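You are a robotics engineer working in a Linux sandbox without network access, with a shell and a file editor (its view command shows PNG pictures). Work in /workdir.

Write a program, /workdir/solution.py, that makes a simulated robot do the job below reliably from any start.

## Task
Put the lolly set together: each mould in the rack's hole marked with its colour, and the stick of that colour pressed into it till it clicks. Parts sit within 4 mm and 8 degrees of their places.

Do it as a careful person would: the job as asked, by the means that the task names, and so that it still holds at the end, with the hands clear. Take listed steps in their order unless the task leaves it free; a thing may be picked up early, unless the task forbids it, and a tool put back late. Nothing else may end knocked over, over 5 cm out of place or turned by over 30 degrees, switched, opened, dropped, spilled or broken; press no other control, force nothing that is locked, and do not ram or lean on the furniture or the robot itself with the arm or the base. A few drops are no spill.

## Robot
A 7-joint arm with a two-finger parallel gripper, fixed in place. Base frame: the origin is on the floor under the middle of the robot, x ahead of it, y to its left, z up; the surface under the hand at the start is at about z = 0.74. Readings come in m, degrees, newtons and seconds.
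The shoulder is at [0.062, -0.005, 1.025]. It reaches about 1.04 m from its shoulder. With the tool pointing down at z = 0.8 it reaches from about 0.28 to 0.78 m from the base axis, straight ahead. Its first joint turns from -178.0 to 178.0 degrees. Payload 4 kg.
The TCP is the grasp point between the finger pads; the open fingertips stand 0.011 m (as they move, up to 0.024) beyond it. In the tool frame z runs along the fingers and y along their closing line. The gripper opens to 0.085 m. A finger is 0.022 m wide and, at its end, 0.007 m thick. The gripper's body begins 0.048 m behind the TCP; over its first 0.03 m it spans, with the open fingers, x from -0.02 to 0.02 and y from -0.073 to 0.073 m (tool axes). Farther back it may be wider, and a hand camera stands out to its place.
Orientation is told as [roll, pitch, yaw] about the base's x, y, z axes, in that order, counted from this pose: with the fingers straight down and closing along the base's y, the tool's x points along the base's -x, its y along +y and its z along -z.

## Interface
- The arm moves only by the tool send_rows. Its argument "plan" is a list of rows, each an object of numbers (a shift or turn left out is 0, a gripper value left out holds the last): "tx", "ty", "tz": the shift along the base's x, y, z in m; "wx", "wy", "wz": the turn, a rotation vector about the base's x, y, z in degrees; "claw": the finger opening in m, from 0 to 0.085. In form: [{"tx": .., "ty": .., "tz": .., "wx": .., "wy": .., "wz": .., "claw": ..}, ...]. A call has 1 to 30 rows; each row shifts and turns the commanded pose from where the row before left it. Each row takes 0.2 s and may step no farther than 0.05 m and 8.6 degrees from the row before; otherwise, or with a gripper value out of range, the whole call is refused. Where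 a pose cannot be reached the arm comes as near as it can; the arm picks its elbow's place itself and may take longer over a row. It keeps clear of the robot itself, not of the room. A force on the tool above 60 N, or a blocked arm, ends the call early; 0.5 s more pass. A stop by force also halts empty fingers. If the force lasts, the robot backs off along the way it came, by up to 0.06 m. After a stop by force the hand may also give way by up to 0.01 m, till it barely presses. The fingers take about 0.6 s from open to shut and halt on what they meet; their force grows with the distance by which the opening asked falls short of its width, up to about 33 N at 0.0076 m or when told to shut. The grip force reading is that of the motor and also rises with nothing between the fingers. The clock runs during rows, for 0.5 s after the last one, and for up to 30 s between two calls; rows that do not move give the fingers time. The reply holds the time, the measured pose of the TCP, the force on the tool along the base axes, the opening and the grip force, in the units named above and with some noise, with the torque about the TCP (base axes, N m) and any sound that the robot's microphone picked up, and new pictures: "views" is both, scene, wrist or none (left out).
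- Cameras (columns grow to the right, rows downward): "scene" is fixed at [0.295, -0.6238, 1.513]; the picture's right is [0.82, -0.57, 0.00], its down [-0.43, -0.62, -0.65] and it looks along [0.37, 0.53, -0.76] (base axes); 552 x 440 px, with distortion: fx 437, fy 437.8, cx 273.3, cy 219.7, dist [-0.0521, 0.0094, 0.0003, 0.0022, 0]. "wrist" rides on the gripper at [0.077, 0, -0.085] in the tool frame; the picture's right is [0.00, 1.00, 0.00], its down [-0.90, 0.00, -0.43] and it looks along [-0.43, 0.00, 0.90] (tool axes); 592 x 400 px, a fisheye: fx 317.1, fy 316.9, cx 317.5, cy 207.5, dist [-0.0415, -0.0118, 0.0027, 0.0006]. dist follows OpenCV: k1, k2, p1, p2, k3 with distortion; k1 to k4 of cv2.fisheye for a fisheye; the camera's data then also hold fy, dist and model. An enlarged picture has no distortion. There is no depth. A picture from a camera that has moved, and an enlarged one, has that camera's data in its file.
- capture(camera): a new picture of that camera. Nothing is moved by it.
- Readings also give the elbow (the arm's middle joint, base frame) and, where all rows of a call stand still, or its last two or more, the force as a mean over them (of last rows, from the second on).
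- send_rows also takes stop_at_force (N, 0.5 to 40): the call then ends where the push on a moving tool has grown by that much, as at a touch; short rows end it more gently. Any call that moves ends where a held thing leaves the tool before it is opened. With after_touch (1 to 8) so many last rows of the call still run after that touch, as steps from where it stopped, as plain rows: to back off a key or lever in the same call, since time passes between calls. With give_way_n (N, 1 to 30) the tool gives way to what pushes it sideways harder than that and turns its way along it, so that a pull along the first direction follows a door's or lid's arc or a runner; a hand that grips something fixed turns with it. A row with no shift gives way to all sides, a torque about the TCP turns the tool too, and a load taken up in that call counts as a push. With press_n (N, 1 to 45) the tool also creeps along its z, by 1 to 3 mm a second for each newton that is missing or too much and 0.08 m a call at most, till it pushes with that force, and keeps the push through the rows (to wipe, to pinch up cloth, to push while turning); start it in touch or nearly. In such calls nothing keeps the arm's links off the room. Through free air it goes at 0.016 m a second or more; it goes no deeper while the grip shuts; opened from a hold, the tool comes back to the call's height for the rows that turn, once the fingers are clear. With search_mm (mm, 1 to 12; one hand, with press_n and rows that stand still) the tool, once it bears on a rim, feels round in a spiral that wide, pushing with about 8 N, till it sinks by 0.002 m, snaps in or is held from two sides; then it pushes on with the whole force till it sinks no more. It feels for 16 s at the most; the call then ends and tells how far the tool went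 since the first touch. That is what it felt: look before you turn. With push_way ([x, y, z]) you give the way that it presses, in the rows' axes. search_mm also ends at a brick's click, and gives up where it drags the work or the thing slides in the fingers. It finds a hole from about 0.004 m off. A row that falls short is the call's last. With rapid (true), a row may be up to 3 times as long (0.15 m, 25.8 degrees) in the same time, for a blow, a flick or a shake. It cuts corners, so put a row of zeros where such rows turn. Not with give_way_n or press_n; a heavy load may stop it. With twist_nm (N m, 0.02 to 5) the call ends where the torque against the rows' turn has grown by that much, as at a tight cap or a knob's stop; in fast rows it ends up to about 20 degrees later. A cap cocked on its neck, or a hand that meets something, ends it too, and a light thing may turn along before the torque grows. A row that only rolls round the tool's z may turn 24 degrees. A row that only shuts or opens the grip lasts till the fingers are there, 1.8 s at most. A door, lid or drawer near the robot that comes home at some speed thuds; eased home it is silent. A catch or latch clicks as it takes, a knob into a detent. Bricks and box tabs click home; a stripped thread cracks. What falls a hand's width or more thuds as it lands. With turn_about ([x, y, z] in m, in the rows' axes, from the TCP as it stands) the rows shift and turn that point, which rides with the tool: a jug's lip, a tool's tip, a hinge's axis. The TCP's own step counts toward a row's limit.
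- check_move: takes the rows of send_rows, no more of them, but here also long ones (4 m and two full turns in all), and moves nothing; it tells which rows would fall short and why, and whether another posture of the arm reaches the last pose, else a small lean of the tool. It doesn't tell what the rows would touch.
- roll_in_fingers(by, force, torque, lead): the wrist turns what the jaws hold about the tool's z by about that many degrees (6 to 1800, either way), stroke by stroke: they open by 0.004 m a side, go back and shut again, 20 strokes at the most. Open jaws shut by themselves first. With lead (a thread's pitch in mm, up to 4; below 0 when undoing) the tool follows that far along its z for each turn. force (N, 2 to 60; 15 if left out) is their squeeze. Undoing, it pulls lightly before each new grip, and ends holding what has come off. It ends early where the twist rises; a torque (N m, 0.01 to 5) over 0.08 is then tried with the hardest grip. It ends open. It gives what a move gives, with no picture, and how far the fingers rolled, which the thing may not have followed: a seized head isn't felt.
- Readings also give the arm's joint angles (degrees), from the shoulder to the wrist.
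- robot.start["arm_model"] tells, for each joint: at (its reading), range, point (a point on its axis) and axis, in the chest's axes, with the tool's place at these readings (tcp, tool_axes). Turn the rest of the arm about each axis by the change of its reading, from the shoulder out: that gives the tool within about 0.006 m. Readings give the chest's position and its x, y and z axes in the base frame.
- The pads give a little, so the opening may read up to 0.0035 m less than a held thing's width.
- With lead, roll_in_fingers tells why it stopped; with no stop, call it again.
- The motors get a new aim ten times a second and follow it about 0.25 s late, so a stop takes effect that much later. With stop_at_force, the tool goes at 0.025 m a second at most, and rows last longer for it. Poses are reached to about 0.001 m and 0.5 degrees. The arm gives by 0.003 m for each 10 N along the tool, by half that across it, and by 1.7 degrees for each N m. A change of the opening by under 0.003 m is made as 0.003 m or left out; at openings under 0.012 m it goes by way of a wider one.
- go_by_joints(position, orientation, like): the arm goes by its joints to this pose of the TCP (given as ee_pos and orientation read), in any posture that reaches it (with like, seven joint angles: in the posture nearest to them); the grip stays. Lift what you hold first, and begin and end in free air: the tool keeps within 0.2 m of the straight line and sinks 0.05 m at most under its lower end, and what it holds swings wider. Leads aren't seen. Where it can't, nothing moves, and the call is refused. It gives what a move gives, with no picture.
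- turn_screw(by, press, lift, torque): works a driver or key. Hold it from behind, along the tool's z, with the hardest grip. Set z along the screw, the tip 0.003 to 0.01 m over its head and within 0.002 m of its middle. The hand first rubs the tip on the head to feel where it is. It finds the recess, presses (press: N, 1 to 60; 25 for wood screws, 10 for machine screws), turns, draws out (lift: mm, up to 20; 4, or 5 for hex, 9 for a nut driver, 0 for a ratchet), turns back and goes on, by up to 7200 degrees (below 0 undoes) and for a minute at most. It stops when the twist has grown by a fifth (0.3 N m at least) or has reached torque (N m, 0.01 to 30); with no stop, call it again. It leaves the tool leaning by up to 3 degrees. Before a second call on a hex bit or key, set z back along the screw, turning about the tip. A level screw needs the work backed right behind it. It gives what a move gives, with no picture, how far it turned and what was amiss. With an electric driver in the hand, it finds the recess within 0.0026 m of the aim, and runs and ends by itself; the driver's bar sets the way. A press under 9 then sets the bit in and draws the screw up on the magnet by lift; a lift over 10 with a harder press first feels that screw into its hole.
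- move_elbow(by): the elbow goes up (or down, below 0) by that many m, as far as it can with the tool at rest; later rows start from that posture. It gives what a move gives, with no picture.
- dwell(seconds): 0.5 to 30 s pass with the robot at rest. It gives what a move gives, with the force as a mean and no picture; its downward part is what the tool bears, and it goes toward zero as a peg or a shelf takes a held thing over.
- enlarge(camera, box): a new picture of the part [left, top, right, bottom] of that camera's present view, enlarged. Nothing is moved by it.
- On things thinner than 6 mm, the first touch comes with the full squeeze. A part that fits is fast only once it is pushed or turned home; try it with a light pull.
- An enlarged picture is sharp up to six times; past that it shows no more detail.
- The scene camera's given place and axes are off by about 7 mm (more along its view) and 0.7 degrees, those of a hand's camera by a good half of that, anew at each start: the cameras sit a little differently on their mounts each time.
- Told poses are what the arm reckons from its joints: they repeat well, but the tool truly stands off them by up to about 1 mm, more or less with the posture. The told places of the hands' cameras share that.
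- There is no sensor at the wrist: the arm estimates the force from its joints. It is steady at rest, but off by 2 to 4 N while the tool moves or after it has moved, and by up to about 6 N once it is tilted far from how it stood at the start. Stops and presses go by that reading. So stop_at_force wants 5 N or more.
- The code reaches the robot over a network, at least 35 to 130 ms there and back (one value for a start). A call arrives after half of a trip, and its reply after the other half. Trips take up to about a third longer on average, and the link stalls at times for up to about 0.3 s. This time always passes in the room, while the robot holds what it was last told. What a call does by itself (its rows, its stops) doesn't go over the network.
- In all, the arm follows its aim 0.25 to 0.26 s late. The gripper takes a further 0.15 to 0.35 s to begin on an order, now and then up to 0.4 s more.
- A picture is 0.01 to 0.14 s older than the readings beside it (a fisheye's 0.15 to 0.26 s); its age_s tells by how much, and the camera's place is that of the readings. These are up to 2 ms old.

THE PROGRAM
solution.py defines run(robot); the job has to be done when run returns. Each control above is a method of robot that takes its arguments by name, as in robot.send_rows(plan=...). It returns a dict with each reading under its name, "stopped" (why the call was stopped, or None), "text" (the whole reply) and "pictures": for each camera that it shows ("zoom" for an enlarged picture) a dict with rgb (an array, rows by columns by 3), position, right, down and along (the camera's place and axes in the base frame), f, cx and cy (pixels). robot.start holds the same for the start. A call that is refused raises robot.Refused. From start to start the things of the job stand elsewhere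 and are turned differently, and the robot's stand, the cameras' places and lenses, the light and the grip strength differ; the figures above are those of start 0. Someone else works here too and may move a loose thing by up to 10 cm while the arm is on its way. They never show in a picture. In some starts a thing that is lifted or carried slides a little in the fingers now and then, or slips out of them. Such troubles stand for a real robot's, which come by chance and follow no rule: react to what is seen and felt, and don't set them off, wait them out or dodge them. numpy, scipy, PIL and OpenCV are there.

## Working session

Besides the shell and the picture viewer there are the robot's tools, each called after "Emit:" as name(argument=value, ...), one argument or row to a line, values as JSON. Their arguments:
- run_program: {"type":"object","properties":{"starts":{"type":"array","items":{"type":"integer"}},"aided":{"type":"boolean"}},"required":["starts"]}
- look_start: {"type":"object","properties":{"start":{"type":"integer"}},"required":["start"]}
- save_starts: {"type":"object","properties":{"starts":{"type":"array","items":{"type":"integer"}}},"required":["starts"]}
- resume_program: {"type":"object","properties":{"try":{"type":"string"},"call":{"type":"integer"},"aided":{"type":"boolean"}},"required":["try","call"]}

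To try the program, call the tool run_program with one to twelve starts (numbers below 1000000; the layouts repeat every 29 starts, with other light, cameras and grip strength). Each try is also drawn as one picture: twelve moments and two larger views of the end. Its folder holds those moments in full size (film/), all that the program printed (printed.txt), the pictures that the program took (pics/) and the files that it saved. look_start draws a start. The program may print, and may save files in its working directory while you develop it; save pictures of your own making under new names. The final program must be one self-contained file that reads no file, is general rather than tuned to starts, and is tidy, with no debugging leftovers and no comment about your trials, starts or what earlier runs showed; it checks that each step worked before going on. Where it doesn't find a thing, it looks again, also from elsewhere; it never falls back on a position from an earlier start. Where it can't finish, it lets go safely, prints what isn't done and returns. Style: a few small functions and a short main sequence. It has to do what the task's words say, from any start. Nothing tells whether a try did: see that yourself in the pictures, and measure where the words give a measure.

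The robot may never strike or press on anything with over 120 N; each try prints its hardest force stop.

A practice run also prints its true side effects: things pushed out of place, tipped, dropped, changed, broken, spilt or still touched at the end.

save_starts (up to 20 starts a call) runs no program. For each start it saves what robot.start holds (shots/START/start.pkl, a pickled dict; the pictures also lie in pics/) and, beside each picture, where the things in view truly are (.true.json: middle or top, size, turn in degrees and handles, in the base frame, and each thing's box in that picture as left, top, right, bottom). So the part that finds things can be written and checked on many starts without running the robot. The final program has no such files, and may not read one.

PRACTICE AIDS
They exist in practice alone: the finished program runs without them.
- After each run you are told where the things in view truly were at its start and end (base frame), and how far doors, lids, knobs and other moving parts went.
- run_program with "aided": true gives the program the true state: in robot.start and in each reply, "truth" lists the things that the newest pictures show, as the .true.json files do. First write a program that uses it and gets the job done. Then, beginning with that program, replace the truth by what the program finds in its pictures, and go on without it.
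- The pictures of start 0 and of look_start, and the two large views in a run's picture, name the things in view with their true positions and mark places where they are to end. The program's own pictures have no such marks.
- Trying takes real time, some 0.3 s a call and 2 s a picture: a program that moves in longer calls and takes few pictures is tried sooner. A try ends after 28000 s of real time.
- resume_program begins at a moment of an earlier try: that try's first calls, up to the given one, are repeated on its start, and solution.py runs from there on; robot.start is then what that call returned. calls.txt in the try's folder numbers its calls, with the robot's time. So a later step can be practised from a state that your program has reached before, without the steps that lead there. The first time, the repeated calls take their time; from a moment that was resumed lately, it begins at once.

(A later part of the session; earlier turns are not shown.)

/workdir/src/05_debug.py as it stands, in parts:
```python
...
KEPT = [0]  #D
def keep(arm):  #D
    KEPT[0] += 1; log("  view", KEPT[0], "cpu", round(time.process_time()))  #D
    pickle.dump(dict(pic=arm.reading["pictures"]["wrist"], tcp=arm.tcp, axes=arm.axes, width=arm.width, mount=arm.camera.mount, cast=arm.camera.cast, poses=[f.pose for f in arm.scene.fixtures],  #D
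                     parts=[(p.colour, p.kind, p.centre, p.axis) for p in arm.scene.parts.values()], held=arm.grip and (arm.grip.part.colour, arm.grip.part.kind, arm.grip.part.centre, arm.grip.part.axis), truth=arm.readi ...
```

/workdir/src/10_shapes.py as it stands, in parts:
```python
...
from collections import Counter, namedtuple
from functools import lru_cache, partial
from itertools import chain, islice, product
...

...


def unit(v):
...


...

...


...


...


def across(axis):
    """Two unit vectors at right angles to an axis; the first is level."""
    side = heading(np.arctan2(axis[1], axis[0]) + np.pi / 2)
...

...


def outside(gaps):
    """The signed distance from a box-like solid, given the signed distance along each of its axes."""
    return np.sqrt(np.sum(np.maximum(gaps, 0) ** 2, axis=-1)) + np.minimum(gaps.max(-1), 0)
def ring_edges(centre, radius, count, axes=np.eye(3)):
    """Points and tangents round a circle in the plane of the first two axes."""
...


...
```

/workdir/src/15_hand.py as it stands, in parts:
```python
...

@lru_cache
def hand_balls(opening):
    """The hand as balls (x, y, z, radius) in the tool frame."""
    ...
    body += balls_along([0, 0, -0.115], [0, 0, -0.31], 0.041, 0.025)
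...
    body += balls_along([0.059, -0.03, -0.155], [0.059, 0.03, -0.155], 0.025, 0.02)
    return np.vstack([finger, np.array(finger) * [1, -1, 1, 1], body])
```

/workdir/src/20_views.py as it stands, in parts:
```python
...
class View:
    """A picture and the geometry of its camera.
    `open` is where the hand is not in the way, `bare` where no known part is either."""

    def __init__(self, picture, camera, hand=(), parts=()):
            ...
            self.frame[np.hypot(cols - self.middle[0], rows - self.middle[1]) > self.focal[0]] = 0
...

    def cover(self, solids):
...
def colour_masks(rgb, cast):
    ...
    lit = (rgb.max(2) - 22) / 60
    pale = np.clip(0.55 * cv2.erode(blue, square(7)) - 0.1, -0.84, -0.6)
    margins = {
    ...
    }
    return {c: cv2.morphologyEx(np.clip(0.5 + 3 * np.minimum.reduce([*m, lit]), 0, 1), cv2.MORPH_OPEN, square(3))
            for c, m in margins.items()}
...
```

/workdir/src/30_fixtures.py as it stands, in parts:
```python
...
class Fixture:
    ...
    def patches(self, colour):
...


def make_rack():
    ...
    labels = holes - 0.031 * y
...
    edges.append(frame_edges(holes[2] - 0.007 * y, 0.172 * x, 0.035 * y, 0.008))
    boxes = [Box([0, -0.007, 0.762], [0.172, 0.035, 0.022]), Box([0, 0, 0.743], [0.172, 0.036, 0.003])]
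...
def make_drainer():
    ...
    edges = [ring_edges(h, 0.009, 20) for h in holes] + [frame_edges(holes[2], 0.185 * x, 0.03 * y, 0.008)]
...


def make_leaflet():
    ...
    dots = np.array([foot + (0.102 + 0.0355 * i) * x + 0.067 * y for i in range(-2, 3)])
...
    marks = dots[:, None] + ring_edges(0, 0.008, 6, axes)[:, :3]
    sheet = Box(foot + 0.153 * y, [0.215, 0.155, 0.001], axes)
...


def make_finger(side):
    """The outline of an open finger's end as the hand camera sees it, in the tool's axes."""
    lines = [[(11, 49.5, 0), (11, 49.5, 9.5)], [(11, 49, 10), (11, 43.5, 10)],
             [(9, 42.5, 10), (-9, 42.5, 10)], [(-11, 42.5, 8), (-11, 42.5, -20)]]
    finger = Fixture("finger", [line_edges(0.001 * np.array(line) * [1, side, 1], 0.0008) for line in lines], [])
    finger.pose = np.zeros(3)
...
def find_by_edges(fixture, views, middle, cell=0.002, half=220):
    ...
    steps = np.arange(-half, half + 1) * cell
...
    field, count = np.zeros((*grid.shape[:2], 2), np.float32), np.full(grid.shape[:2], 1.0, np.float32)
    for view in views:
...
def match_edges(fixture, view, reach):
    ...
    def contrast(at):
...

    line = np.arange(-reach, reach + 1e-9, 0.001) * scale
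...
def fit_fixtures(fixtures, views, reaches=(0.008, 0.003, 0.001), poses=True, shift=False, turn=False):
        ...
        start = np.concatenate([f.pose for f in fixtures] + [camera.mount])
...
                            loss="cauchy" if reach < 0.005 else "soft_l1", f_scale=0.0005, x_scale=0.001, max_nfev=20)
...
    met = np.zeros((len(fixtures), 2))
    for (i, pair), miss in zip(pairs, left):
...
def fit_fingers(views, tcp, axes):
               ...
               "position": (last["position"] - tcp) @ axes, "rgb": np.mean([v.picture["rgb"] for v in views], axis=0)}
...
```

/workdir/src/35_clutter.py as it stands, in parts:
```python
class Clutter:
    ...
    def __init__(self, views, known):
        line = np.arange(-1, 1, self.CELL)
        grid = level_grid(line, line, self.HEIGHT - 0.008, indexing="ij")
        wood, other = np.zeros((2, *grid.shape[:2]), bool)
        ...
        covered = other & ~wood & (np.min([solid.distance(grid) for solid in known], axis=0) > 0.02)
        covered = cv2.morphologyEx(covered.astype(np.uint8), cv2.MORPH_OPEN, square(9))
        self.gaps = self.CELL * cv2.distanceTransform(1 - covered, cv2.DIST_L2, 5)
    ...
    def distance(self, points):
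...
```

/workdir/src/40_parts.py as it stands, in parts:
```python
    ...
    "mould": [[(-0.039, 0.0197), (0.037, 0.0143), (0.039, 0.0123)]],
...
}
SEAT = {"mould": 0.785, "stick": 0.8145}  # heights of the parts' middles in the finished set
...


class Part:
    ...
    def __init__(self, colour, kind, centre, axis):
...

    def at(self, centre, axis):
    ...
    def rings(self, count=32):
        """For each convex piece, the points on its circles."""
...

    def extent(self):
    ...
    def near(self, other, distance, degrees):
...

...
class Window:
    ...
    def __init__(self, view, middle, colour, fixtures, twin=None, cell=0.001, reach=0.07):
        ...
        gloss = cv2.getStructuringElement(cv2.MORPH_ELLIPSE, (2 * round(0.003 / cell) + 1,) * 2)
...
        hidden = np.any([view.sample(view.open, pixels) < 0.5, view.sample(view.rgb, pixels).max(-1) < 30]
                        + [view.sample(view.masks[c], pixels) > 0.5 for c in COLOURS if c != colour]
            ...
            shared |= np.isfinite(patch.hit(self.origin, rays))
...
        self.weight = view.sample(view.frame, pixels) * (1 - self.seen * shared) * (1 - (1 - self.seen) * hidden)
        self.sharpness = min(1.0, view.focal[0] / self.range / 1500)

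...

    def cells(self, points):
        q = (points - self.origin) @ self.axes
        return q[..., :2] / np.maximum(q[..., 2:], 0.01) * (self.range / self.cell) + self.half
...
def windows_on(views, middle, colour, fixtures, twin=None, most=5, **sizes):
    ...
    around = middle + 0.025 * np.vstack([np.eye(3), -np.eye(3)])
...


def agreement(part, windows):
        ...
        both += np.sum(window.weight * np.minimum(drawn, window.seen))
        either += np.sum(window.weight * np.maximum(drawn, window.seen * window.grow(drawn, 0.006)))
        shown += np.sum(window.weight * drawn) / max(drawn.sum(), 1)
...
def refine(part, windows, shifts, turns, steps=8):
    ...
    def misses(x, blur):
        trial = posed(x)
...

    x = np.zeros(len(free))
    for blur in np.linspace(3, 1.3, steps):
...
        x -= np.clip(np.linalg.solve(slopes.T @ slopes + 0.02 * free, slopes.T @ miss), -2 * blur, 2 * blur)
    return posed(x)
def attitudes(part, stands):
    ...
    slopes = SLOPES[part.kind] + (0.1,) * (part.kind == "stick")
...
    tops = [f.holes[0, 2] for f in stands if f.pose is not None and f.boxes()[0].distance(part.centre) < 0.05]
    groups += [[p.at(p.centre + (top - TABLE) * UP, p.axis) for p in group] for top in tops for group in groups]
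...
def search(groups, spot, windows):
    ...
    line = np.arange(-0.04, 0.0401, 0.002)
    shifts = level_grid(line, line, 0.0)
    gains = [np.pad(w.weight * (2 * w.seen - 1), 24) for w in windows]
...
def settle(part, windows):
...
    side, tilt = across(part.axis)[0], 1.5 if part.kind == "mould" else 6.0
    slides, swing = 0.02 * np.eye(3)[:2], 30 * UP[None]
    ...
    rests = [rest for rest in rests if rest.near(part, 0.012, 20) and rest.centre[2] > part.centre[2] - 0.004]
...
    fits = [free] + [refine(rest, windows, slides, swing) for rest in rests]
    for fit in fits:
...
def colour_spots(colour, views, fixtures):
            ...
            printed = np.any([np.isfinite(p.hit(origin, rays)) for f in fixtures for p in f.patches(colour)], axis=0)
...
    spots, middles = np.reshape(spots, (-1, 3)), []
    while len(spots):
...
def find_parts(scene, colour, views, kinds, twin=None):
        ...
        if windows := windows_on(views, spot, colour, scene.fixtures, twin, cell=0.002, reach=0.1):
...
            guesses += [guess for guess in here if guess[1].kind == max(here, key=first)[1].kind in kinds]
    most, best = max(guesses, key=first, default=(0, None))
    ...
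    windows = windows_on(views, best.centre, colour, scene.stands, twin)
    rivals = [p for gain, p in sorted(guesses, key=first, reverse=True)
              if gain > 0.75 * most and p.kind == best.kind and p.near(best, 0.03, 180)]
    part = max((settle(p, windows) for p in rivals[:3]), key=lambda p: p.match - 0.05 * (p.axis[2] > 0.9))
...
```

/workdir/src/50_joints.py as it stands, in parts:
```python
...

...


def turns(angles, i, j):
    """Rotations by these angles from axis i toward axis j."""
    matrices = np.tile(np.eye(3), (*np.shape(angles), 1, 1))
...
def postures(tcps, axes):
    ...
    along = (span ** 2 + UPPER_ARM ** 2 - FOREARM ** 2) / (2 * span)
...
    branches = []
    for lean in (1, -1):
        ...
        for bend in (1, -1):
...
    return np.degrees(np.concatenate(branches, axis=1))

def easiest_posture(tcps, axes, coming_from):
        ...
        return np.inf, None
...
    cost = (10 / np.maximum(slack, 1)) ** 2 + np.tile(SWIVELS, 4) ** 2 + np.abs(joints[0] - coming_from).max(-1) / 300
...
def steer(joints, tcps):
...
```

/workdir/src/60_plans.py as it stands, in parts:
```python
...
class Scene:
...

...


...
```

```bash
cd /workdir && cat > dev/edit1.py <<'E'
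import sys
def edit(name, *pairs):
    p = '/workdir/src/' + name; s = open(p).read()
    for old, new in zip(pairs[::2], pairs[1::2]):
        assert s.count(old) == 1, (name, s.count(old), old)
        s = s.replace(old, new)
    open(p, 'w').write(s)

edit('10_shapes.py',
'''def across(axis):
''', '''def compass(count):
    """So many level directions, evenly spread."""
    return heading(np.arange(count) * 2 * np.pi / count)


def level_grid(xs, ys, z, **options):
    return np.stack([*np.meshgrid(xs, ys, **options), np.full((len(ys), len(xs)), z)], -1)


def square(size):
    return np.ones((size, size))


def across(axis):
''',
'''def unit(v):
    return v / np.linalg.norm(v, axis=-1, keepdims=True)
''', '''def length(v):
    return np.linalg.norm(v, axis=-1)


def unit(v):
    return v / length(v)[..., None]
''',
'''    angles = np.arange(count) * 2 * np.pi / count
    return np.hstack([centre + radius * heading(angles) @ axes.T, heading(angles + np.pi / 2) @ axes.T])
''', '''    spokes = compass(count)
    return np.hstack([centre + radius * spokes @ axes.T, np.cross(UP, spokes) @ axes.T])
''',
'''def outside(gaps):
''', '''def circle(axis, count):
    """So many unit vectors round an axis."""
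    return compass(count)[:, :2] @ np.array(across(axis))


def outside(gaps):
''')

edit('15_hand.py',
'''    body += [[0.082, 0, -0.102, 0.023], [0.055, 0, -0.115, 0.014], [-0.042, 0, -0.095, 0.022], [-0.042, 0, -0.113, 0.022]]
''', '''    body += [[0.082, 0, -0.102, 0.023], [0.055, 0, -0.115, 0.014]] + [[-0.042, 0, z, 0.022] for z in (-0.095, -0.113)]
''')

edit('20_views.py',
'''    """A picture and the geometry of its camera. `open` is where the hand is not in the way, `bare` where no known part is either."""
''', '''    """A picture and the geometry of its camera.
    `open` is where the hand is not in the way, `bare` where no known part is either."""
''',
'''        origin, circle = self.place()[0], heading(np.arange(12) * np.pi / 6)[:, :2]
        self.open = self.frame * (1 - self.cover(b[:3] + (b[3] + 0.0015) * circle @ np.array(across(unit(b[:3] - origin))) for b in hand))
        self.bare = self.open * (1 - cv2.dilate(self.cover(ring for part in parts for ring in part.rings(12)), np.ones((5, 5))))
''', '''        discs = [ball[:3] + (ball[3] + 0.0015) * circle(unit(ball[:3] - self.place()[0]), 12) for ball in hand]
        pieces = [ring for part in parts for ring in part.rings(12)]
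        self.open = self.frame * (1 - self.cover(discs))
        self.bare = self.open * (1 - cv2.dilate(self.cover(pieces), square(5)))
''',
'np.ones((7, 7))', 'square(7)', 'np.ones((3, 3))', 'square(3)',
'hand=np.zeros((0, 4))', 'hand=()')

edit('30_fixtures.py',
'''        return [] if self.pose is None or not self.own_patches else [self.placed(self.own_patches[COLOURS.index(colour)])]
''', '''        printed = self.pose is not None and self.own_patches
        return [self.placed(self.own_patches[COLOURS.index(colour)])] if printed else []
''',
'''    edges = [ring_edges(h, 0.01815, 28) for h in holes] + [frame_edges(c, 0.0276 * x, 0.0083 * y, 0.006) for c in labels]
''', '''    edges = [ring_edges(hole, 0.01815, 28) for hole in holes]
    edges += [frame_edges(label, 0.0276 * x, 0.0083 * y, 0.006) for label in labels]
''',
'''    boxes = [Box([0, 0, 0.800], [0.185, 0.03, 0.004])] + [Box([u, 0, 0.768], [0.005, 0.03, 0.028]) for u in (-0.18, 0.18)]
    return Fixture("drainer", edges, boxes, holes)
''', '''    legs = [Box([u, 0, 0.768], [0.005, 0.03, 0.028]) for u in (-0.18, 0.18)]
    return Fixture("drainer", edges, [Box([0, 0, 0.800], [0.185, 0.03, 0.004]), *legs], holes)
''',
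'''    edges = [ring_edges(d, 0.0125, 16, axes) for d in dots] + [frame_edges(foot + 0.151 * y, 0.2115 * x, 0.15 * y, 0.01)]
''', '''    edges = [ring_edges(dot, 0.0125, 16, axes) for dot in dots]
    edges.append(frame_edges(foot + 0.151 * y, 0.2115 * x, 0.15 * y, 0.01))
''',
'''    return Fixture("leaflet", edges, [Box(sheet.middle - 0.085 * face, [0.212, 0.153, 0.085], axes)], None, [sheet] * 5, marks)
''', '''    solid = Box(sheet.middle - 0.085 * face, [0.212, 0.153, 0.085], axes)
    return Fixture("leaflet", edges, [solid], None, [sheet] * len(COLOURS), marks)
''',
'''    lines = [[(11, 49.5, 0), (11, 49.5, 9.5)], [(11, 49, 10), (11, 43.5, 10)], [(9, 42.5, 10), (-9, 42.5, 10)], [(-11, 42.5, 8), (-11, 42.5, -20)]]
''', '''    lines = [[(11, 49.5, 0), (11, 49.5, 9.5)], [(11, 49, 10), (11, 43.5, 10)],
             [(9, 42.5, 10), (-9, 42.5, 10)], [(-11, 42.5, 8), (-11, 42.5, -20)]]
''',
'np.ones((3, 3))', 'square(3)', 'np.ones((5, 5))', 'square(5)',
'''    grid = np.stack([*np.meshgrid(steps + middle[0], steps + middle[1]), np.full((len(steps),) * 2, fixture.edges[0, 2])], -1)
''', '''    grid = level_grid(steps + middle[0], steps + middle[1], fixture.edges[0, 2])
''',
'''        return np.linalg.norm(view.sample(view.rgb, at + 0.7 * normals) - view.sample(view.rgb, at - 0.7 * normals), axis=-1)
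''', '''        return length(view.sample(view.rgb, at + 0.7 * normals) - view.sample(view.rgb, at - 0.7 * normals))
''',
'''        left = misses(least_squares(lambda step: np.concatenate(misses(step) + [0.02 * step]), np.zeros(free.sum()),
                                    loss="cauchy" if reach < 0.005 else "soft_l1", f_scale=0.0005, x_scale=0.001, max_nfev=20).x)
''', '''        fit = least_squares(lambda step: np.concatenate(misses(step) + [0.02 * step]), np.zeros(free.sum()),
                            loss="cauchy" if reach < 0.005 else "soft_l1", f_scale=0.0005, x_scale=0.001, max_nfev=20)
        left = misses(fit.x)
''',
'''    return fit_fixtures([make_finger(-1), make_finger(1)], [View(picture, views[-1].camera)], (0.012, 0.005, 0.002, 0.001), poses=False, shift=True)
''', '''    fingers, view = [make_finger(-1), make_finger(1)], View(picture, views[-1].camera)
    fit_fixtures(fingers, [view], (0.012, 0.005, 0.002, 0.001), poses=False, shift=True)
''')

edit('35_clutter.py',
'''np.stack([*np.meshgrid(line, line, indexing="ij"), np.full((len(line),) * 2, self.HEIGHT - 0.008)], -1)''',
'''level_grid(line, line, self.HEIGHT - 0.008, indexing="ij")''',
'np.ones((9, 9))', 'square(9)',
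'''        i, j = np.moveaxis(np.clip(np.round((points[..., :2] + 1) / self.CELL).astype(int), 0, len(self.gaps) - 1), -1, 0)
        return np.hypot(self.gaps[i, j], np.maximum(points[..., 2] - self.HEIGHT, 0))
''', '''        cells = np.clip(np.round((points[..., :2] + 1) / self.CELL).astype(int), 0, len(self.gaps) - 1)
        return np.hypot(self.gaps[cells[..., 0], cells[..., 1]], np.maximum(points[..., 2] - self.HEIGHT, 0))
''')

edit('40_parts.py',
'''    "stick": [[(-0.049, 0.006), (-0.047, 0.0082), (-0.0137, 0.0082)], [(-0.0137, 0.0235), (-0.0104, 0.0235)],
              [(-0.0104, 0.0165), (-0.0065, 0.0165), (-0.0035, 0.015)], [(-0.0035, 0.004), (0.045, 0.004), (0.049, 0.002)]],
}

SEAT = {"mould": 0.785, "stick": 0.8145}  # heights of the parts' middles in the finished set
SLOPES = {"mould": (-0.071, -1e6, 1e6), "stick": (0.466, -0.38)}  # of the axis of a part at rest; it is laid down at the first
''', '''    "stick": [[(-0.049, 0.006), (-0.047, 0.0082), (-0.0137, 0.0082)],  # handle
              [(-0.0137, 0.0235), (-0.0104, 0.0235)],  # flange
              [(-0.0104, 0.0165), (-0.0065, 0.0165), (-0.0035, 0.015)],  # plug
              [(-0.0035, 0.004), (0.045, 0.004), (0.049, 0.002)]],  # blade
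}
SEAT = {"mould": 0.785, "stick": 0.8145}  # heights of the parts' middles in the finished set
SLOPES = {"mould": (-0.071, -1e6, 1e6), "stick": (0.466, -0.38)}  # of a resting part's axis, the steadiest first
''',
'''        self.colour, self.kind, self.centre, self.axis = colour, kind, np.array(centre, float), unit(np.array(axis, float))
        self.name = f"{colour} {kind}"
''', '''        self.colour, self.kind, self.name = colour, kind, f"{colour} {kind}"
        self.centre, self.axis = np.array(centre, float), unit(np.array(axis, float))
''',
'''        circle = heading(np.arange(count) * 2 * np.pi / count)[:, :2] @ np.array(across(self.axis))
        return [np.vstack([self.centre + s * self.axis + r * circle for s, r in piece]) for piece in PROFILES[self.kind]]
''', '''        spokes, pieces = circle(self.axis, count), PROFILES[self.kind]
        return [np.vstack([self.centre + s * self.axis + r * spokes for s, r in piece]) for piece in pieces]
''',
'np.linalg.norm(self.centre - other.centre) < distance', 'length(self.centre - other.centre) < distance',
'''        self.seen = cv2.morphologyEx(np.clip(3 * view.sample(view.masks[colour], pixels) - 1, 0, 1), cv2.MORPH_CLOSE, gloss)
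''', '''        coloured = np.clip(3 * view.sample(view.masks[colour], pixels) - 1, 0, 1)
        self.seen = cv2.morphologyEx(coloured, cv2.MORPH_CLOSE, gloss)
''',
'''        hidden, shared = (cv2.dilate(m.astype(np.float32), np.ones((2 * round(0.002 / cell) + 1,) * 2)) for m in (hidden, shared))
''', '''        hidden, shared = (self.grow(mask.astype(np.float32), 0.002) for mask in (hidden, shared))
''',
'''    def cells(self, points):
''', '''    def grow(self, image, by):
        return cv2.dilate(image, square(2 * round(by / self.cell) + 1))

    def cells(self, points):
''',
'''        near = cv2.dilate(drawn, np.ones((2 * round(0.006 / window.cell) + 1,) * 2))
''', '',
'window.seen * near))', 'window.seen * window.grow(drawn, 0.006)))',
'''    worth = [v.sample(v.open, v.project(around)).mean() * v.focal[0] / np.linalg.norm(middle - v.place()[0]) for v in views]
    return [Window(views[i], middle, colour, fixtures, twin, **sizes) for i in np.argsort(worth)[::-1][:most] if worth[i] > 200]
''', '''    worth = [v.sample(v.open, v.project(around)).mean() * v.focal[0] / length(middle - v.place()[0]) for v in views]
    best = [views[i] for i in np.argsort(worth)[::-1][:most] if worth[i] > 200]
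    return [Window(view, middle, colour, fixtures, twin, **sizes) for view in best]
''',
'''        images = [w.sharpness * cv2.GaussianBlur(w.weight * (w.draw(trial) - w.seen), (0, 0), blur)[::2, ::2] for w in windows]
        return np.concatenate([image.ravel() for image in images] + [prior @ x])
''', '''        images = [w.sharpness * cv2.GaussianBlur(w.weight * (w.draw(trial) - w.seen), (0, 0), blur) for w in windows]
        return np.concatenate([image[::2, ::2].ravel() for image in images] + [prior @ x])
''',
'''        miss = misses(x, blur)
        slopes = np.column_stack([(misses(x + 0.3 * blur * e, blur) - misses(x - 0.3 * blur * e, blur)) / (0.6 * blur) for e in free])
''', '''        miss, step = misses(x, blur), 0.3 * blur
        slopes = np.column_stack([misses(x + step * e, blur) - misses(x - step * e, blur) for e in free]) / (2 * step)
''',
'''    levels = heading(np.radians(np.arange(0, 360, 15)))
''', '',
'''    groups = [[part.laid(part.centre, level, slope) for level in (levels if abs(slope) < 1 else levels[:1])] for slope in slopes]
''', '''    groups = [[part.laid(part.centre, way, slope) for way in compass(24 if abs(slope) < 1 else 1)] for slope in slopes]
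''',
'''np.stack([*np.meshgrid(line, line), np.zeros((len(line),) * 2)], -1)''', 'level_grid(line, line, 0.0)',
'''    """Refine a part that is at rest. It is taken to rest freely on the table unless another pose matches clearly better."""
''', '''    """Refine a resting part. It is taken to lie freely on the table unless another pose matches clearly better."""
''',
'''    free = refine(part, windows, np.vstack([slides, 0.0015 * UP]), np.vstack([swing, tilt * side, tilt * np.cross(side, UP)]))
''', '''    tilts = tilt * np.array([side, np.cross(side, UP)])
    free = refine(part, windows, np.vstack([slides, 0.0015 * UP]), np.vstack([swing, tilts]))
''',
'''            spots += [s for s in view.on_level(seen, 0.772)[~printed] if np.hypot(*s[:2]) < 1.15 and np.linalg.norm(s - origin) < 0.8]
''', '''            spots += [s for s in view.on_level(seen, 0.772)[~printed] if length(s[:2]) < 1.15 and length(s - origin) < 0.8]
''',
'''            here = search([g for kind in PROFILES for g in attitudes(Part(colour, kind, spot, UP), scene.stands)], spot, windows)
''', '''            groups = [group for kind in PROFILES for group in attitudes(Part(colour, kind, spot, UP), scene.stands)]
            here = search(groups, spot, windows)
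''',
'''    rivals = [p for gain, p in sorted(guesses, key=first, reverse=True) if gain > 0.75 * most and p.kind == best.kind and p.near(best, 0.03, 180)]
''', '''    rivals = [p for gain, p in sorted(guesses, key=first, reverse=True)
              if gain > 0.75 * most and p.kind == best.kind and p.near(best, 0.03, 180)]
''',
'''    return [part] + (find_parts(scene, colour, views, [k for k in kinds if k != part.kind], part) if len(kinds) > 1 else [])
''', '''    missing = [kind for kind in kinds if kind != part.kind]
    return [part] + (find_parts(scene, colour, views, missing, part) if missing else [])
''')

edit('50_joints.py',
'''def turns(angles, i, j):
''', '''def bearing_of(point):
    return np.arctan2(point[1] - SHOULDER[1], point[0] - SHOULDER[0])


def turns(angles, i, j):
''',
'''    elbow = along * line + np.sqrt(UPPER_ARM ** 2 - along ** 2) * (np.c_[np.cos(SWIVELS)] * top + np.c_[np.sin(SWIVELS)] * np.cross(line, top))
''', '''    out = np.c_[np.cos(SWIVELS)] * top + np.c_[np.sin(SWIVELS)] * np.cross(line, top)
    elbow = along * line + np.sqrt(UPPER_ARM ** 2 - along ** 2) * out
''',
'''            q5, q6 = -np.arctan2(bend * hand[..., 1, 2], bend * hand[..., 0, 2]), bend * np.arccos(np.clip(hand[..., 2, 2], -1, 1))
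            branches.append(np.stack([q1, q2, q3, q4, q5, q6, -np.arctan2(bend * hand[..., 2, 1], -bend * hand[..., 2, 0])], -1))
''', '''            q5 = -np.arctan2(bend * hand[..., 1, 2], bend * hand[..., 0, 2])
            q6 = bend * np.arccos(np.clip(hand[..., 2, 2], -1, 1))
            q7 = -np.arctan2(bend * hand[..., 2, 1], -bend * hand[..., 2, 0])
            branches.append(np.stack([q1, q2, q3, q4, q5, q6, q7], -1))
''',
'''    slack = np.minimum((LIMITS - np.abs(joints)).min(-1), np.minimum(np.abs(joints[..., 5]) - 8, joints[..., 3] - 8)).min(0)
''', '''    bends = np.minimum(np.abs(joints[..., 5]), joints[..., 3])
    slack = np.minimum((LIMITS - np.abs(joints)).min(-1), bends - 8).min(0)
''',
'''        steps = np.linalg.solve(np.swapaxes(slopes, 1, 2) @ slopes + 1e-6 * np.eye(4), np.swapaxes(slopes, 1, 2) @ (tcps - now)[..., None])
''', '''        flipped = np.swapaxes(slopes, 1, 2)
        steps = np.linalg.solve(flipped @ slopes + 1e-6 * np.eye(4), flipped @ (tcps - now)[..., None])
''',
'''        yield size, np.vstack([start, steer(joints, SHOULDER + reach[:, None] * heading(bearing) + np.outer(height, UP)), goal])
''', '''        tcps = SHOULDER + reach[:, None] * heading(bearing) + np.outer(height, UP)
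        yield size, np.vstack([start, steer(joints, tcps), goal])
''')

edit('60_plans.py',
'''        self.spots += [p.centre for p in self.parts.values()] + [f.world(f.edges[:, :3]) for f in self.fixtures if f.pose is not None]
        robot = SHOULDER + 0.3 * heading(np.arange(12) * np.pi / 6)
        self.table, self.room = (ConvexHull(np.vstack(points)[:, :2]).equations for points in (self.spots, self.spots + [robot]))
''', '''        self.spots += [part.centre for part in self.parts.values()]
        self.spots += [f.world(f.edges[:, :3]) for f in self.fixtures if f.pose is not None]
        self.table = ConvexHull(np.vstack(self.spots)[:, :2]).equations
        self.room = ConvexHull(np.vstack(self.spots + [SHOULDER + 0.3 * compass(12)])[:, :2]).equations
''',
'''    return np.vstack([corners[:1]] + [np.linspace(a, b, int(np.abs(b - a).max() / step) + 2)[1:] for a, b in zip(corners, corners[1:])])
''', '''    lines = [np.linspace(a, b, int(np.abs(b - a).max() / step) + 2)[1:] for a, b in zip(corners, corners[1:])]
    return np.vstack([corners[:1], *lines])
''')
s = open('/workdir/src/60_plans.py').read()
edit('60_plans.py',
s[s.index('@lru_cache\ndef grips'):s.index('def ways_out')],
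'''def seatings(kind, to_fit):
    """The ways in which a kind of part can sit between the pads: its pose in the tool's axes, its width, a cost.
    A spot is a place along its axis, a depth behind the fingertips and a width; a slant is its angle to the tool."""
    if kind == "mould":
        spots, slants = [(-0.030, 0.015, 0.0385), (-0.027, 0.008, 0.0385)], (0, 12, 24, 36, 48, 60, 75)
        if not to_fit:
            spots += [(0.026, 0.012, 0.031)]
            slants += (90, 120, 135, 150, 180)
    else:
        spots = [(-0.029, 0.011, 0.016), (-0.0295, 0.004, 0.016), (-0.037, 0.003, 0.016)]
        slants = (0, 15, 30, 45, 55, 62, 70, 78)
        if not to_fit:
            spots += [(-0.012, 0.008, 0.047), (0.018, 0.007, 0.008), (0.036, 0.007, 0.008)]
            slants = (0, 30, 45, 60, 75, 90, 105, 115, 130, 145, 160, 175)
    for (place, depth, width), slant in product(spots, np.radians(np.union1d(slants, np.negative(slants)))):
        axis = np.array([np.sin(slant), 0, np.cos(slant)])
        yield Part("", kind, (fingertip(width) - depth) * UP - place * axis, axis), width, 0.7 * (abs(place) > 0.035)
    if kind == "stick" and not to_fit:  # the flange, pinched by its faces
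        pinches = [(0.010, 0.0105, 0.0102), (0.0215, -0.002, 0.0102), (0.029, -0.008, 0.0033)]
        for (x, z, width), left, side in product(pinches, (1, -1), (1, -1)):
            centre = [x * left, (0.0137 - width / 2) * side, fingertip(width) + z]
            yield Part("", kind, centre, [0, side, 0]), width, 0.01 / width


@lru_cache
def grips(kind, to_fit):
    """The ways to hold a kind of part. Those `to_fit` leave it free to go into its place."""
    found, way_in = [], np.outer(np.arange(0, -0.06, -0.01), UP)
    for part, width, extra in seatings(kind, to_fit):
        cost = extra + risk(hand_gaps(width + 0.014, way_in, np.eye(3), [part])[0].min())
        if np.isfinite(cost):
            found += [Grip(part, width, width + 0.024, cost), Grip(part, width, width + 0.011, cost + 0.8)]
    return found


''',
'''        ways += [[0 * UP, 0.002 * UP + slide, top + slide] for far in (0.02, 0.035, 0.055, 0.08) for slide in far * heading(np.arange(12) * np.pi / 6)]
''', '''        slides = [slide for far in (0.02, 0.035, 0.055, 0.08) for slide in far * compass(12)]
        ways += [[0 * UP, 0.002 * UP + slide, top + slide] for slide in slides]
''',
s[s.index('def stance('):s.index('def follow(')],
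'''def hand_poses(scene, grip, part, solids):
    """The poses in which the hand fits round a part with this grip, each with its height above the table."""
    axes = frames(part.axis, np.radians(np.arange(0, 360, 12))) @ frames(grip.part.axis).T
    tcps = part.centre - axes @ grip.part.centre
    wrists, floors = tcps - HAND * axes[..., 2], hand_gaps(grip.width, tcps, axes, [])[1]
    keep = (axes[:, 2, 2] < -0.15) & (floors > 0.002)
    keep &= (beyond(scene.room, wrists) < 0.08) & (length(wrists - SHOULDER) < UPPER_ARM + FOREARM)
    if keep.any():
        keep[keep] = np.isfinite(risk(hand_gaps(grip.opening, tcps[keep], axes[keep], solids)[0]))
    return zip(tcps[keep], axes[keep], floors[keep])


def stance(scene, grip, part, coming_from, loaded_first=False):
    """The best pose of the hand round a part that it holds with this grip, and the ways from there; or None."""
    solids, options, best = scene.solids(part.name), [], None
    for tcp, tool, floor in hand_poses(scene, grip, part, solids):
        rise = max(SAFE_HEIGHT - TABLE - floor, 0.06)
        for far in (min(rise / -tool[2, 2], 0.11), 0.04, 0.02):
            back = -far * tool[:, 2]
            empty = tcp + np.array([0 * UP, back, back + (rise - back[2]) * UP])
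            ease = easiest_posture([tcp + rise * UP, tcp] if loaded_first else empty[::-1], tool, coming_from)[0]
            if np.isfinite(ease):
                gap = hand_gaps(grip.opening, between(empty, 0.012), tool, solids)[0].min()
                cost = risk(gap) + 0.5 * risk(floor) + tool[2, 2] + 1
                options.append((cost + ease - far, cost, tcp, tool, empty))
                if cost + ease < 4:
                    break
    for bound, cost, tcp, tool, empty in sorted(options, key=first)[:6]:
        if bound >= (best.cost - 0.1 if best else np.inf):
            break
        for lift_cost, loaded in islice(ways_out(grip, part, tcp, tool, solids), 4):
            line = [*loaded[::-1], *empty[1:]] if loaded_first else [*empty[::-1], *loaded[1:]]
            ease, joints = easiest_posture(line, tool, coming_from)
            if cost + lift_cost + ease < (best.cost if best else np.inf) and arm_gap(joints, solids) > 0.02:
                best = Stance(cost + lift_cost + ease, tcp, tool, empty, loaded, joints)
            if len(loaded) == 2:
                break
    return best


''',
'''    tcp = to.centre + turn @ (old.tcp - part.centre)
    return old._replace(tcp=tcp, axes=turn @ old.axes, empty=old.empty - old.tcp + tcp, loaded=old.loaded - old.tcp + tcp)
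''', '''    shift = to.centre + turn @ (old.tcp - part.centre) - old.tcp
    return old._replace(tcp=old.tcp + shift, axes=turn @ old.axes, empty=old.empty + shift, loaded=old.loaded + shift)
''',
'any(np.linalg.norm(p.centre - spot) < 0.12', 'any(length(p.centre - spot) < 0.12',
'''np.stack([*np.meshgrid(line, line), np.full((len(line),) * 2, TABLE + 0.03)], -1).reshape(-1, 3)''', 'level_grid(line, line, TABLE + 0.03).reshape(-1, 3)',
'0.5 * np.linalg.norm(spots - part.centre, axis=1)', '0.5 * length(spots - part.centre)',
'''        poses += [(cost + abs(abs(turn) - 75) / 40, part.laid(spot, spin(np.radians(turn) * UP) @ outward, SLOPES[part.kind][0]))
                  for turn in (-75, 75, -55, 55, -100, 100)]
''', '''        for turn in (-75, 75, -55, 55, -100, 100):
            level = heading(bearing_of(spot) + np.radians(turn))
            poses.append((cost + abs(abs(turn) - 75) / 40, part.laid(spot, level, SLOPES[part.kind][0])))
''',
'''        outward = unit((spot - SHOULDER) * [1, 1, 0])
''', '',
'''    onward = [(g.cost + s.cost, g) for g in grips(part.kind, True) if g.cost < 1.2 and (s := stance(scene, g, scene.home(part), joints, True))]
    onward.sort(key=first)
''', '''    onward = sorted(((grip.cost + put.cost, grip) for grip in grips(part.kind, True)
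                     if grip.cost < 1.2 and (put := stance(scene, grip, scene.home(part), joints, True))), key=first)
''',
'''            found.append((cost + next((more + s.cost for more, g in onward if (s := stance(scene, g, bed, joints))), 20), bed))
''', '''            rest = (more + take.cost for more, grip in onward if (take := stance(scene, grip, bed, joints)))
            found.append((cost + next(rest, 20), bed))
''',
'''        return next((far * away for far in (0.11, 0.09, 0.07) if beyond(scene.table, edges + far * away).max() < 0.04), 0.05 * away)
''', '''        on_table = (far for far in (0.11, 0.09, 0.07) if beyond(scene.table, edges + far * away).max() < 0.04)
        return next(on_table, 0.05) * away
''',
'''    """The easiest way to take the drainer across its top and slide it: a cost, corners, the tool's axes, joint angles."""
    ways = []
''', '''    """The easiest way to grip the drainer's top and slide it: a cost, corners, the tool's axes and joint angles."""
    ways, steps = [], np.array([0.08 * UP, 0 * UP, shift, shift + 0.08 * UP])
''',
'''np.array([along, 0, 0.812])) + np.array([0.08 * UP, 0 * UP, shift, shift + 0.08 * UP])
''', '''np.array([along, 0, 0.812])) + steps
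''',
s[s.index('def route('):],
'''def route(scene, start, goal, opening, held=None, floor=SAFE_HEIGHT):
    """Joint angles to pass through to keep clear of everything, with any load low over the table; or None."""
    solids = scene.solids() + [Box([*SHOULDER[:2], 0.85], [0.06, 0.06, 0.25])]  # and the robot's mast
    load = np.vstack(held.rings(8)) if held else np.zeros((1, 3))

    def margins(joints):
        _, wrist, tcps, axes = forward(joints)
        points = tcps[:, None] + load @ np.swapaxes(axes, -1, -2)
        gap, height = hand_gaps(opening, tcps, axes, solids)
        return np.array([min(gap.min(), gaps(points, 0, solids).min(), arm_gap(joints, solids[:-1])),
                         min(height.min() + TABLE, points[..., 2].min()),
                         -beyond(scene.room, np.vstack([wrist, tcps])).max(),
                         -beyond(scene.table, tcps).max() * bool(held),
                         -tcps[:, 2].max() * bool(held)])

    at_ends = margins(np.array([start, goal])) - [0.003, 0.004, 0.01, 0.01, 0.05]
    for size, corners in paths(start, goal):
        least = np.minimum([0.02, floor, -0.08, -0.02, 0], at_ends) - size * np.array([0, 0, 0, 0.2, 0.3])
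        if corners[:, 3].min() > 5 and all(np.all(margins(between(corners, step)) >= least) for step in (12, 2.5)):
            return between(corners, 60)[1:]
    return None
''')

edit('70_arm.py',
'''        self.clicked |= bool(self.grip and self.grip.part.kind == "stick" and re.search(r"heard:.*(snap|click)", reading["text"]))
''', '''        if self.grip and self.grip.part.kind == "stick" and re.search(r"heard:.*(snap|click)", reading["text"]):
            self.clicked = True
''',
'''        orientation = Rotation.from_matrix(axes @ FINGERS_DOWN).as_euler("xyz", degrees=True)
''', '''        angles = Rotation.from_matrix(axes @ FINGERS_DOWN).as_euler("xyz", degrees=True)
''',
'orientation=orientation.tolist()', 'orientation=angles.tolist()',
'''        hand, parts = np.c_[self.tcp + balls[:, :3] @ self.axes.T, balls[:, 3]], [*self.scene.parts.values(), self.held()]
        view = View(self.reading["pictures"]["wrist"], self.camera, hand, filter(None, parts))
        keep(self, view)  #D
        return view
''', '''        hand = np.c_[self.tcp + balls[:, :3] @ self.axes.T, balls[:, 3]]
        parts = filter(None, [*self.scene.parts.values(), self.held()])
        keep(self)  #D
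        return View(self.reading["pictures"]["wrist"], self.camera, hand, parts)
''',
'''        level = spin(np.radians(turn) * UP) @ unit((target - SHOULDER) * [1, 1, 0])
''', '''        level = heading(bearing_of(target) + np.radians(turn))
''',
'''            if cost < 3 and gap > 0.025 and TABLE + height > floor + 0.01 and beyond(self.scene.room, tcp - HAND * ahead) < 0.08:
''', '''            in_room = beyond(self.scene.room, tcp - HAND * ahead) < 0.08
            if cost < 3 and gap > 0.025 and TABLE + height > floor + 0.01 and in_room:
''')
edit('05_debug.py', 'def keep(arm, view):', 'def keep(arm):', 'pic=view.picture', 'pic=arm.reading["pictures"]["wrist"]')

edit('80_survey.py',
'np.arctan2(*(arm.tcp - SHOULDER)[1::-1])', 'bearing_of(arm.tcp)',
'''if fresh else np.arctan2(*(scene.rack.pose - SHOULDER)[1::-1])''', '''if fresh else bearing_of(scene.rack.pose)''',
'''        shares = fit_fingers(views, arm.tcp, arm.axes)
        log("fingers", shares, arm.camera.mount)  #D
''', '''        fit_fingers(views, arm.tcp, arm.axes)
        log("fingers", arm.camera.mount)  #D
''',
'''    bearing, reach = np.arctan2(out[1], out[0]), np.linalg.norm(out)
''', '''    bearing, reach = bearing_of(scene.rack.pose), length(out)
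''',
'''    shares = fit_fixtures([f for f in scene.fixtures if f.pose is not None], views, turn=fresh)
    log("fixtures", shares, [f.pose''', '''    fit_fixtures([f for f in scene.fixtures if f.pose is not None], views, turn=fresh)
    log("fixtures", [f.pose''',
'''        windows = windows_on(views, part.centre, colour, scene.stands, next((p for p in expected if p is not part), None))
''', '''        twin = next((p for p in expected if p is not part), None)
        windows = windows_on(views, part.centre, colour, scene.stands, twin)
''',
'''    bearing = np.arctan2(*(scene.rack.pose - SHOULDER)[1::-1])
''', '''    bearing = bearing_of(scene.rack.pose)
''',
'''        yield [view for hole in scene.drainer.world(scene.drainer.holes[1::2]) for view in arm.look(hole - 0.04 * UP, 45, 0.27)]
''', '''        below = scene.drainer.world(scene.drainer.holes[1::2]) - 0.04 * UP
        yield [view for spot in below for view in arm.look(spot, 45, 0.27)]
''',
'''        return [p for p in found.values() if (p.match < 0.75 or p.shown < 0.8) and not (p.name in seated and scene.is_home(p))]
''', '''        loose = [p for p in found.values() if not (p.name in seated and scene.is_home(p))]
        return [p for p in loose if p.match < 0.75 or p.shown < 0.8]
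''')

edit('90_job.py',
'''    """Look at a part, bring the fingers round it and shut them. Gives the stance, or None if the plan no longer holds."""
''', '''    """Look at a part and grip it. Gives the stance, or None if the plan no longer holds."""
''')
E
python3 dev/edit1.py && grep -n "np.linalg.norm" src/*.py | grep -v "#D" | wc -l && grep -n "np.linalg.norm" src/*.py | grep -v "#D" | cut -c1-200
```

```text
23
src/10_shapes.py:21:    return np.linalg.norm(v, axis=-1)
src/10_shapes.py:75:        count = max(2, int(np.linalg.norm(b - a) / step))
src/15_hand.py:7:    count = int(np.linalg.norm(np.subtract(b, a)) / spacing) + 2
src/20_views.py:19:            wood = np.median(tints[np.linalg.norm(tints - wood, axis=1) < reach], axis=0)
src/30_fixtures.py:139:    scale = view.focal[0] / np.linalg.norm(points[keep] - view.place()[0], axis=1).mean()
src/40_parts.py:55:        self.range = np.linalg.norm(middle - self.origin)
src/40_parts.py:112:    prior, free = np.diag(1 / np.linalg.norm(doubts, axis=1)), np.eye(len(doubts))
src/40_parts.py:181:        near = np.linalg.norm(spots[:, None] - spots, axis=-1) < 0.025
src/40_parts.py:183:        spots = spots[np.linalg.norm(spots - middles[-1], axis=1) > 0.03]
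src/50_joints.py:36:    span = np.linalg.norm(to_wrist, axis=-1, keepdims=True)
src/60_plans.py:239:    loose.sort(key=lambda p: np.linalg.norm(p.centre - tcp) + 0.1 * scene.tries[p.name])
src/60_plans.py:252:    reach = np.linalg.norm((spots - SHOULDER)[:, :2], axis=1)
src/60_plans.py:259:        costs[np.linalg.norm(spots - spot, axis=1) < 0.08] = np.inf
src/60_plans.py:286:        return -sum(scene.slides) if np.linalg.norm(sum(scene.slides)) > 0.015 else None
src/70_arm.py:48:        split = int(np.linalg.norm(turn) / len(shifts) / 6) + 1
src/85_checks.py:14:            stray = np.linalg.norm((spots - arm.tcp)[:, :2], axis=1) < 0.2
src/85_checks.py:18:                depths = np.linalg.norm(part.centre - origin) + np.arange(-0.05, 0.051, 0.004)
src/85_checks.py:20:            area = 4 * np.sum((np.linalg.norm(spots[stray] - origin, axis=1) / view.focal[0]) ** 2)
src/85_checks.py:32:        if np.mean(shown & (unit(rays)[:, 2] < -0.7) & (np.linalg.norm(rays, axis=1) < 0.4)) > 0.35:
src/85_checks.py:34:            shift = np.linalg.norm(stand.world(stand.edges[:, :3]) - points, axis=1)[shown].mean()
src/90_job.py:9:    if np.linalg.norm(arm.tcp - take.tcp) > 0.003:
src/90_job.py:38:    return bool(touched) and np.linalg.norm(arm.tcp - put.tcp) < slack
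src/90_job.py:130:    return np.linalg.norm(slid) > 0.01
```

```bash
cd /workdir && cat > dev/edit2.py <<'E'
import re, glob
exec(open('/workdir/dev/edit1.py').read().split("edit('10_shapes.py'")[0])
s = open('/workdir/src/60_plans.py').read()
edit('60_plans.py', s[s.index('def drainer_shift'):s.index('def plan_slide')],
'''def drainer_shift(scene):
    """How to slide the drainer: back to where it stood, or else, once, off a part that it hems in; or None."""
    if scene.slides:
        return -sum(scene.slides) if length(sum(scene.slides)) > 0.015 else None
    drainer, loose = scene.drainer, [p for p in scene.parts.values() if not scene.is_home(p)]
    if not any(top.distance(p.centre) < 0.08 for top in drainer.boxes()[:1] for p in loose):
        return None
    away, edges = heading(drainer.pose[2] + np.pi / 2), drainer.world(drainer.edges[:, :3])
    away *= np.sign(away[:2] @ (drainer.pose - scene.rack.pose)[:2])
    on_table = (far for far in (0.11, 0.09, 0.07) if beyond(scene.table, edges + far * away).max() < 0.04)
    return next(on_table, 0.05) * away


''')
edit('50_joints.py', 'np.linalg.norm(to_wrist, axis=-1, keepdims=True)', 'length(to_wrist)[..., None]')
for f in glob.glob('/workdir/src/[1-9]*.py'):
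    s = open(f).read()
    s = s.replace('return np.linalg.norm(v, axis=-1)', '@@')
    s = ''.join(re.sub(r', axis=-?1\)', ')', l).replace('np.linalg.norm', 'length') if 'np.linalg.norm' in l else l for l in s.splitlines(True))
    open(f, 'w').write(s.replace('@@', 'return np.linalg.norm(v, axis=-1)'))
edit('90_job.py', '''    clear_hand(arm)
    left =''', '''    with suppress(Setback):
        clear_hand(arm)
    left =''', 'for _ in range(16):', 'for _ in range(ROUNDS):', 'def grasp(arm', 'ROUNDS = 16  # of surveying and working, at the most\n\n\ndef grasp(arm')
edit('10_shapes.py', 'from functools', 'from contextlib import suppress\nfrom functools')
edit('80_survey.py', '''    bearing = table_bearing(arm.robot.start["pictures"]["scene"]) if fresh else bearing_of(scene.rack.pose)
''', '''    bearing = table_bearing(arm.robot.start["pictures"]["scene"]) if fresh else bearing_of(scene.rack.pose)
''')
E
python3 dev/edit2.py && python3 dev/final.py dev/tidy.py && awk 'length($0)>120 {print NR": "$0}' dev/tidy.py; grep -n "length(" src/*.py | grep -v "#D" | cut -c1-170; cat dev/ref/*
```

```text
undefined set()
1566 lines; 163 over 100; 1 over 120; 0 over 130; 0 over 140;
639:             spots += [s for s in view.on_level(seen, 0.772)[~printed] if length(s[:2]) < 1.15 and length(s - origin) < 0.8]
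src/10_shapes.py:21:def length(v):
src/10_shapes.py:26:    return v / length(v)[..., None]
src/10_shapes.py:76:        count = max(2, int(length(b - a) / step))
src/15_hand.py:7:    count = int(length(np.subtract(b, a)) / spacing) + 2
src/20_views.py:19:            wood = np.median(tints[length(tints - wood) < reach], axis=0)
src/30_fixtures.py:139:    scale = view.focal[0] / length(points[keep] - view.place()[0]).mean()
src/30_fixtures.py:142:        return length(view.sample(view.rgb, at + 0.7 * normals) - view.sample(view.rgb, at - 0.7 * normals))
src/40_parts.py:41:        return length(self.centre - other.centre) < distance and self.axis @ other.axis >= np.cos(np.radians(degrees))
src/40_parts.py:55:        self.range = length(middle - self.origin)
src/40_parts.py:92:    worth = [v.sample(v.open, v.project(around)).mean() * v.focal[0] / length(middle - v.place()[0]) for v in views]
src/40_parts.py:112:    prior, free = np.diag(1 / length(doubts)), np.eye(len(doubts))
src/40_parts.py:178:            spots += [s for s in view.on_level(seen, 0.772)[~printed] if length(s[:2]) < 1.15 and length(s - origin) < 0.8]
src/40_parts.py:181:        near = length(spots[:, None] - spots) < 0.025
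src/40_parts.py:183:        spots = spots[length(spots - middles[-1]) > 0.03]
src/50_joints.py:36:    span = length(to_wrist)[..., None]
src/60_plans.py:156:    keep &= (beyond(scene.room, wrists) < 0.08) & (length(wrists - SHOULDER) < UPPER_ARM + FOREARM)
src/60_plans.py:239:    loose.sort(key=lambda p: length(p.centre - tcp) + 0.1 * scene.tries[p.name])
src/60_plans.py:243:    others = [p for p in loose if p not in moulds + sticks and any(length(p.centre - spot) < 0.12 for spot in spots)]
src/60_plans.py:252:    reach = length((spots - SHOULDER)[:, :2])
src/60_plans.py:254:    costs = (0.06 / np.clip(room, 0.01, 0.1)) ** 2 + 8 * (reach - 0.45) ** 2 + 0.5 * length(spots - part.centre)
src/60_plans.py:259:        costs[length(spots - spot) < 0.08] = np.inf
src/60_plans.py:285:        return -sum(scene.slides) if length(sum(scene.slides)) > 0.015 else None
src/70_arm.py:48:        split = int(length(turn) / len(shifts) / 6) + 1
src/80_survey.py:45:    bearing, reach = bearing_of(scene.rack.pose), length(out)
src/85_checks.py:14:            stray = length((spots - arm.tcp)[:, :2]) < 0.2
src/85_checks.py:18:                depths = length(part.centre - origin) + np.arange(-0.05, 0.051, 0.004)
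src/85_checks.py:20:            area = 4 * np.sum((length(spots[stray] - origin) / view.focal[0]) ** 2)
src/85_checks.py:32:        if np.mean(shown & (unit(rays)[:, 2] < -0.7) & (length(rays) < 0.4)) > 0.35:
src/85_checks.py:34:            shift = length(stand.world(stand.edges[:, :3]) - points)[shown].mean()
src/90_job.py:12:    if length(arm.tcp - take.tcp) > 0.003:
src/90_job.py:41:    return bool(touched) and length(arm.tcp - put.tcp) < slack
src/90_job.py:133:    return length(slid) > 0.01
0 n10 looks 7 23s 
```

```bash
cd /workdir && python3 - <<'E'
exec(open('/workdir/dev/edit1.py').read().split("edit('10_shapes.py'")[0])
edit('40_parts.py', '''            spots += [s for s in view.on_level(seen, 0.772)[~printed] if length(s[:2]) < 1.15 and length(s - origin) < 0.8]
''', '''            places = view.on_level(seen, 0.772)
            spots += list(places[~printed & (length(places[:, :2]) < 1.15) & (length(places - origin) < 0.8)])
''')
E
python3 dev/final.py dev/tidy.py; sleep 560; cat dev/ref/*
```

```text
undefined set()
1567 lines; 163 over 100; 0 over 120; 0 over 130; 0 over 140;
0 22s sim513 RE-pus b-105w8 5.9; pus b-70w16 4.0; pis b-70w16 5.1; RE-yes b-105w8 5.6; yes b-70w16 3.8; RE-grs b105w8 5.8; grs b55w16 3.6; RE-ors b-105w8 5.9; ors b-70w16 4.0; The lolly set is put together.
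1 21s sim514 ors b0w16 0.8; RE-pis b145w8 6.6; pis b-70w16 3.8; RE-yes b-115w8 5.7; yes b78w16 4.1; RE-grs b-115w8 5.6; grs b-70w16 4.2; RE-pus b-115w8 5.7; pus b-78w16 3.4; The lolly set is put together.
2 38s sim538 RE-pis b105w8 5.9; pis b55w16 3.8; RE-pus b-105w8 6.3; pus b-70w16 3.6; RE-yes b115w8 5.4; yes b70w16 3.6; RE-grs b115w8 5.4; grs b-70w16 3.8; RE-ors b-130w8 6.5; ors b55w16 4.1; The lolly set is put together.
3 45s sim501 RE-pus b115w8 5.8; pus b70w16 4.2; RE-ors b115w8 6.0; ors b-70w16 3.8; RE-pis b-115w8 7.5; pis b-70w16 4.3; yes b78w16 4.8; RE-grs b-105w8 7.0; grs b-70w16 4.3; The lolly set is put together.
4 21s sim521 pis b-70w16 4.2; RE-ors b-105w8 6.1; ors b-70w16 4.2; RE-yes b105w47 6.6; yes b78w16 3.7; RE-grs b-115w8 6.1; grs b-70w16 4.5; RE-pus b105w8 5.5; pus b55w16 3.5; The lolly set is put together.
5 22s sim509 grs b-78w16 6.9; RE-pis b130w8 6.2; pis b-70w16 3.6; RE-pus b0w10 8.1; pus b-70w16 3.6; RE-ors b105w8 5.4; ors b55w16 4.1; RE-yes b-115w8 5.8; yes b-78w16 3.4; The lolly set is put together.
6 18s sim482 pus b-78w16 4.7; grs b78w16 3.6; RE-yes b0w10 8.6; yes b-78w16 3.4; RE-pis b130w8 5.9; pis b62w16 4.0; RE-ors b115w8 5.2; ors b55w16 4.0; The lolly set is put together.
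7 43s sim521 pis b-78w16 4.1; RE-ors b-115w8 7.1; ors b-70w16 3.6; RE-grs b115w8 7.8; grs b-70w16 3.9; RE-pus b-105w8 6.2; pus b-70w16 3.6; RE-yes b-115w8 5.8; yes b-78w16 3.6; The lolly set is put together.
8 22s sim494 pis b0w16 1.0; RE-grs b130w8 5.1; grs b62w16 3.7; RE-ors b-115w8 5.7; ors b-70w16 4.6; RE-yes b-90w8 6.4; yes b-78w16 3.5; RE-pus b130w8 6.3; pus b70w16 4.4; The lolly set is put together.
9 24s sim501 grs b-78w16 3.6; RE-ors b-115w8 5.0; ors b-78w16 3.3; RE-pus b115w8 5.2; pus b78w16 3.8; RE-yes b-115w8 5.3; yes b-78w16 3.4; RE-pis b105w8 6.9; pis b55w16 4.1; The lolly set is put together.
10 28s sim559 RE-yes b130w8 5.3; yes b78w16 3.5; RE-ors b105w47 8.0; ors b62w16 3.7; RE-pis b130w8 7.2; pis b70w16 4.0; RE-grs b115w8 7.0; grs b55w16 4.6; RE-pus b105w8 6.3; pus b-70w16 4.0; The lolly set is put together.
0 n10 looks 7 23s 
1 n10 looks 7 25s 
2 n10 looks 7 24s 
3 n10 looks 9 26s 
4 n10 looks 7 23s 
5 n10 looks 7 30s orange stick [-2.  3.  0.] -0 (115) m0.88; pink stick [-3.  1. -2.] 1 (115) m0.89; purple mould [-3.  0.  0.] 0 (0) m0.92
6 n10 looks 9 36s 
7 n10 looks 9 34s 
8 n10 looks 7 39s 
9 n10 looks 7 27s 
10 n10 looks 9 31s 
11 n10 looks 7 30s 
12 n10 looks 9 29s 
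13 n10 looks 9 29s 
14 n10 looks 7 26s 
15 n10 looks 7 29s 
16 n10 looks 9 26s 
17 n10 looks 12 34s 
18 n10 looks 12 33s 
19 n10 looks 7 31s 
20 n10 looks 7 32s 
21 n10 looks 7 24s 
22 n10 looks 9 32s 
23 n10 looks 7 26s 
24 n10 looks 9 22s 
25 n10 looks 7 21s 
26 n10 looks 9 32s 
27 n10 looks 7 24s 
28 n10 looks 7 25s 
```

```bash
cd /workdir && export OMP_NUM_THREADS=1; while pgrep -f dev/mock.py >/dev/null; do sleep 5; done; python3 dev/t18.py > dev/ref/t18_new.txt 2>&1; python3 dev/mock.py > dev/ref/mock_new.txt 2>&1; for t in t18 mock; do diff <(sed -E 's/ [0-9]+s / /' dev/ref/${t}_v4.txt) <(sed -E 's/ [0-9]+s / /' dev/ref/${t}_new.txt) && echo "$t same"; done; grep -c "put together" dev/ref/mock_new.txt
```

```text
Still running in the background as job /tmp/bash_jobs.1000/ae01b1bba43b (pid 7285).
```

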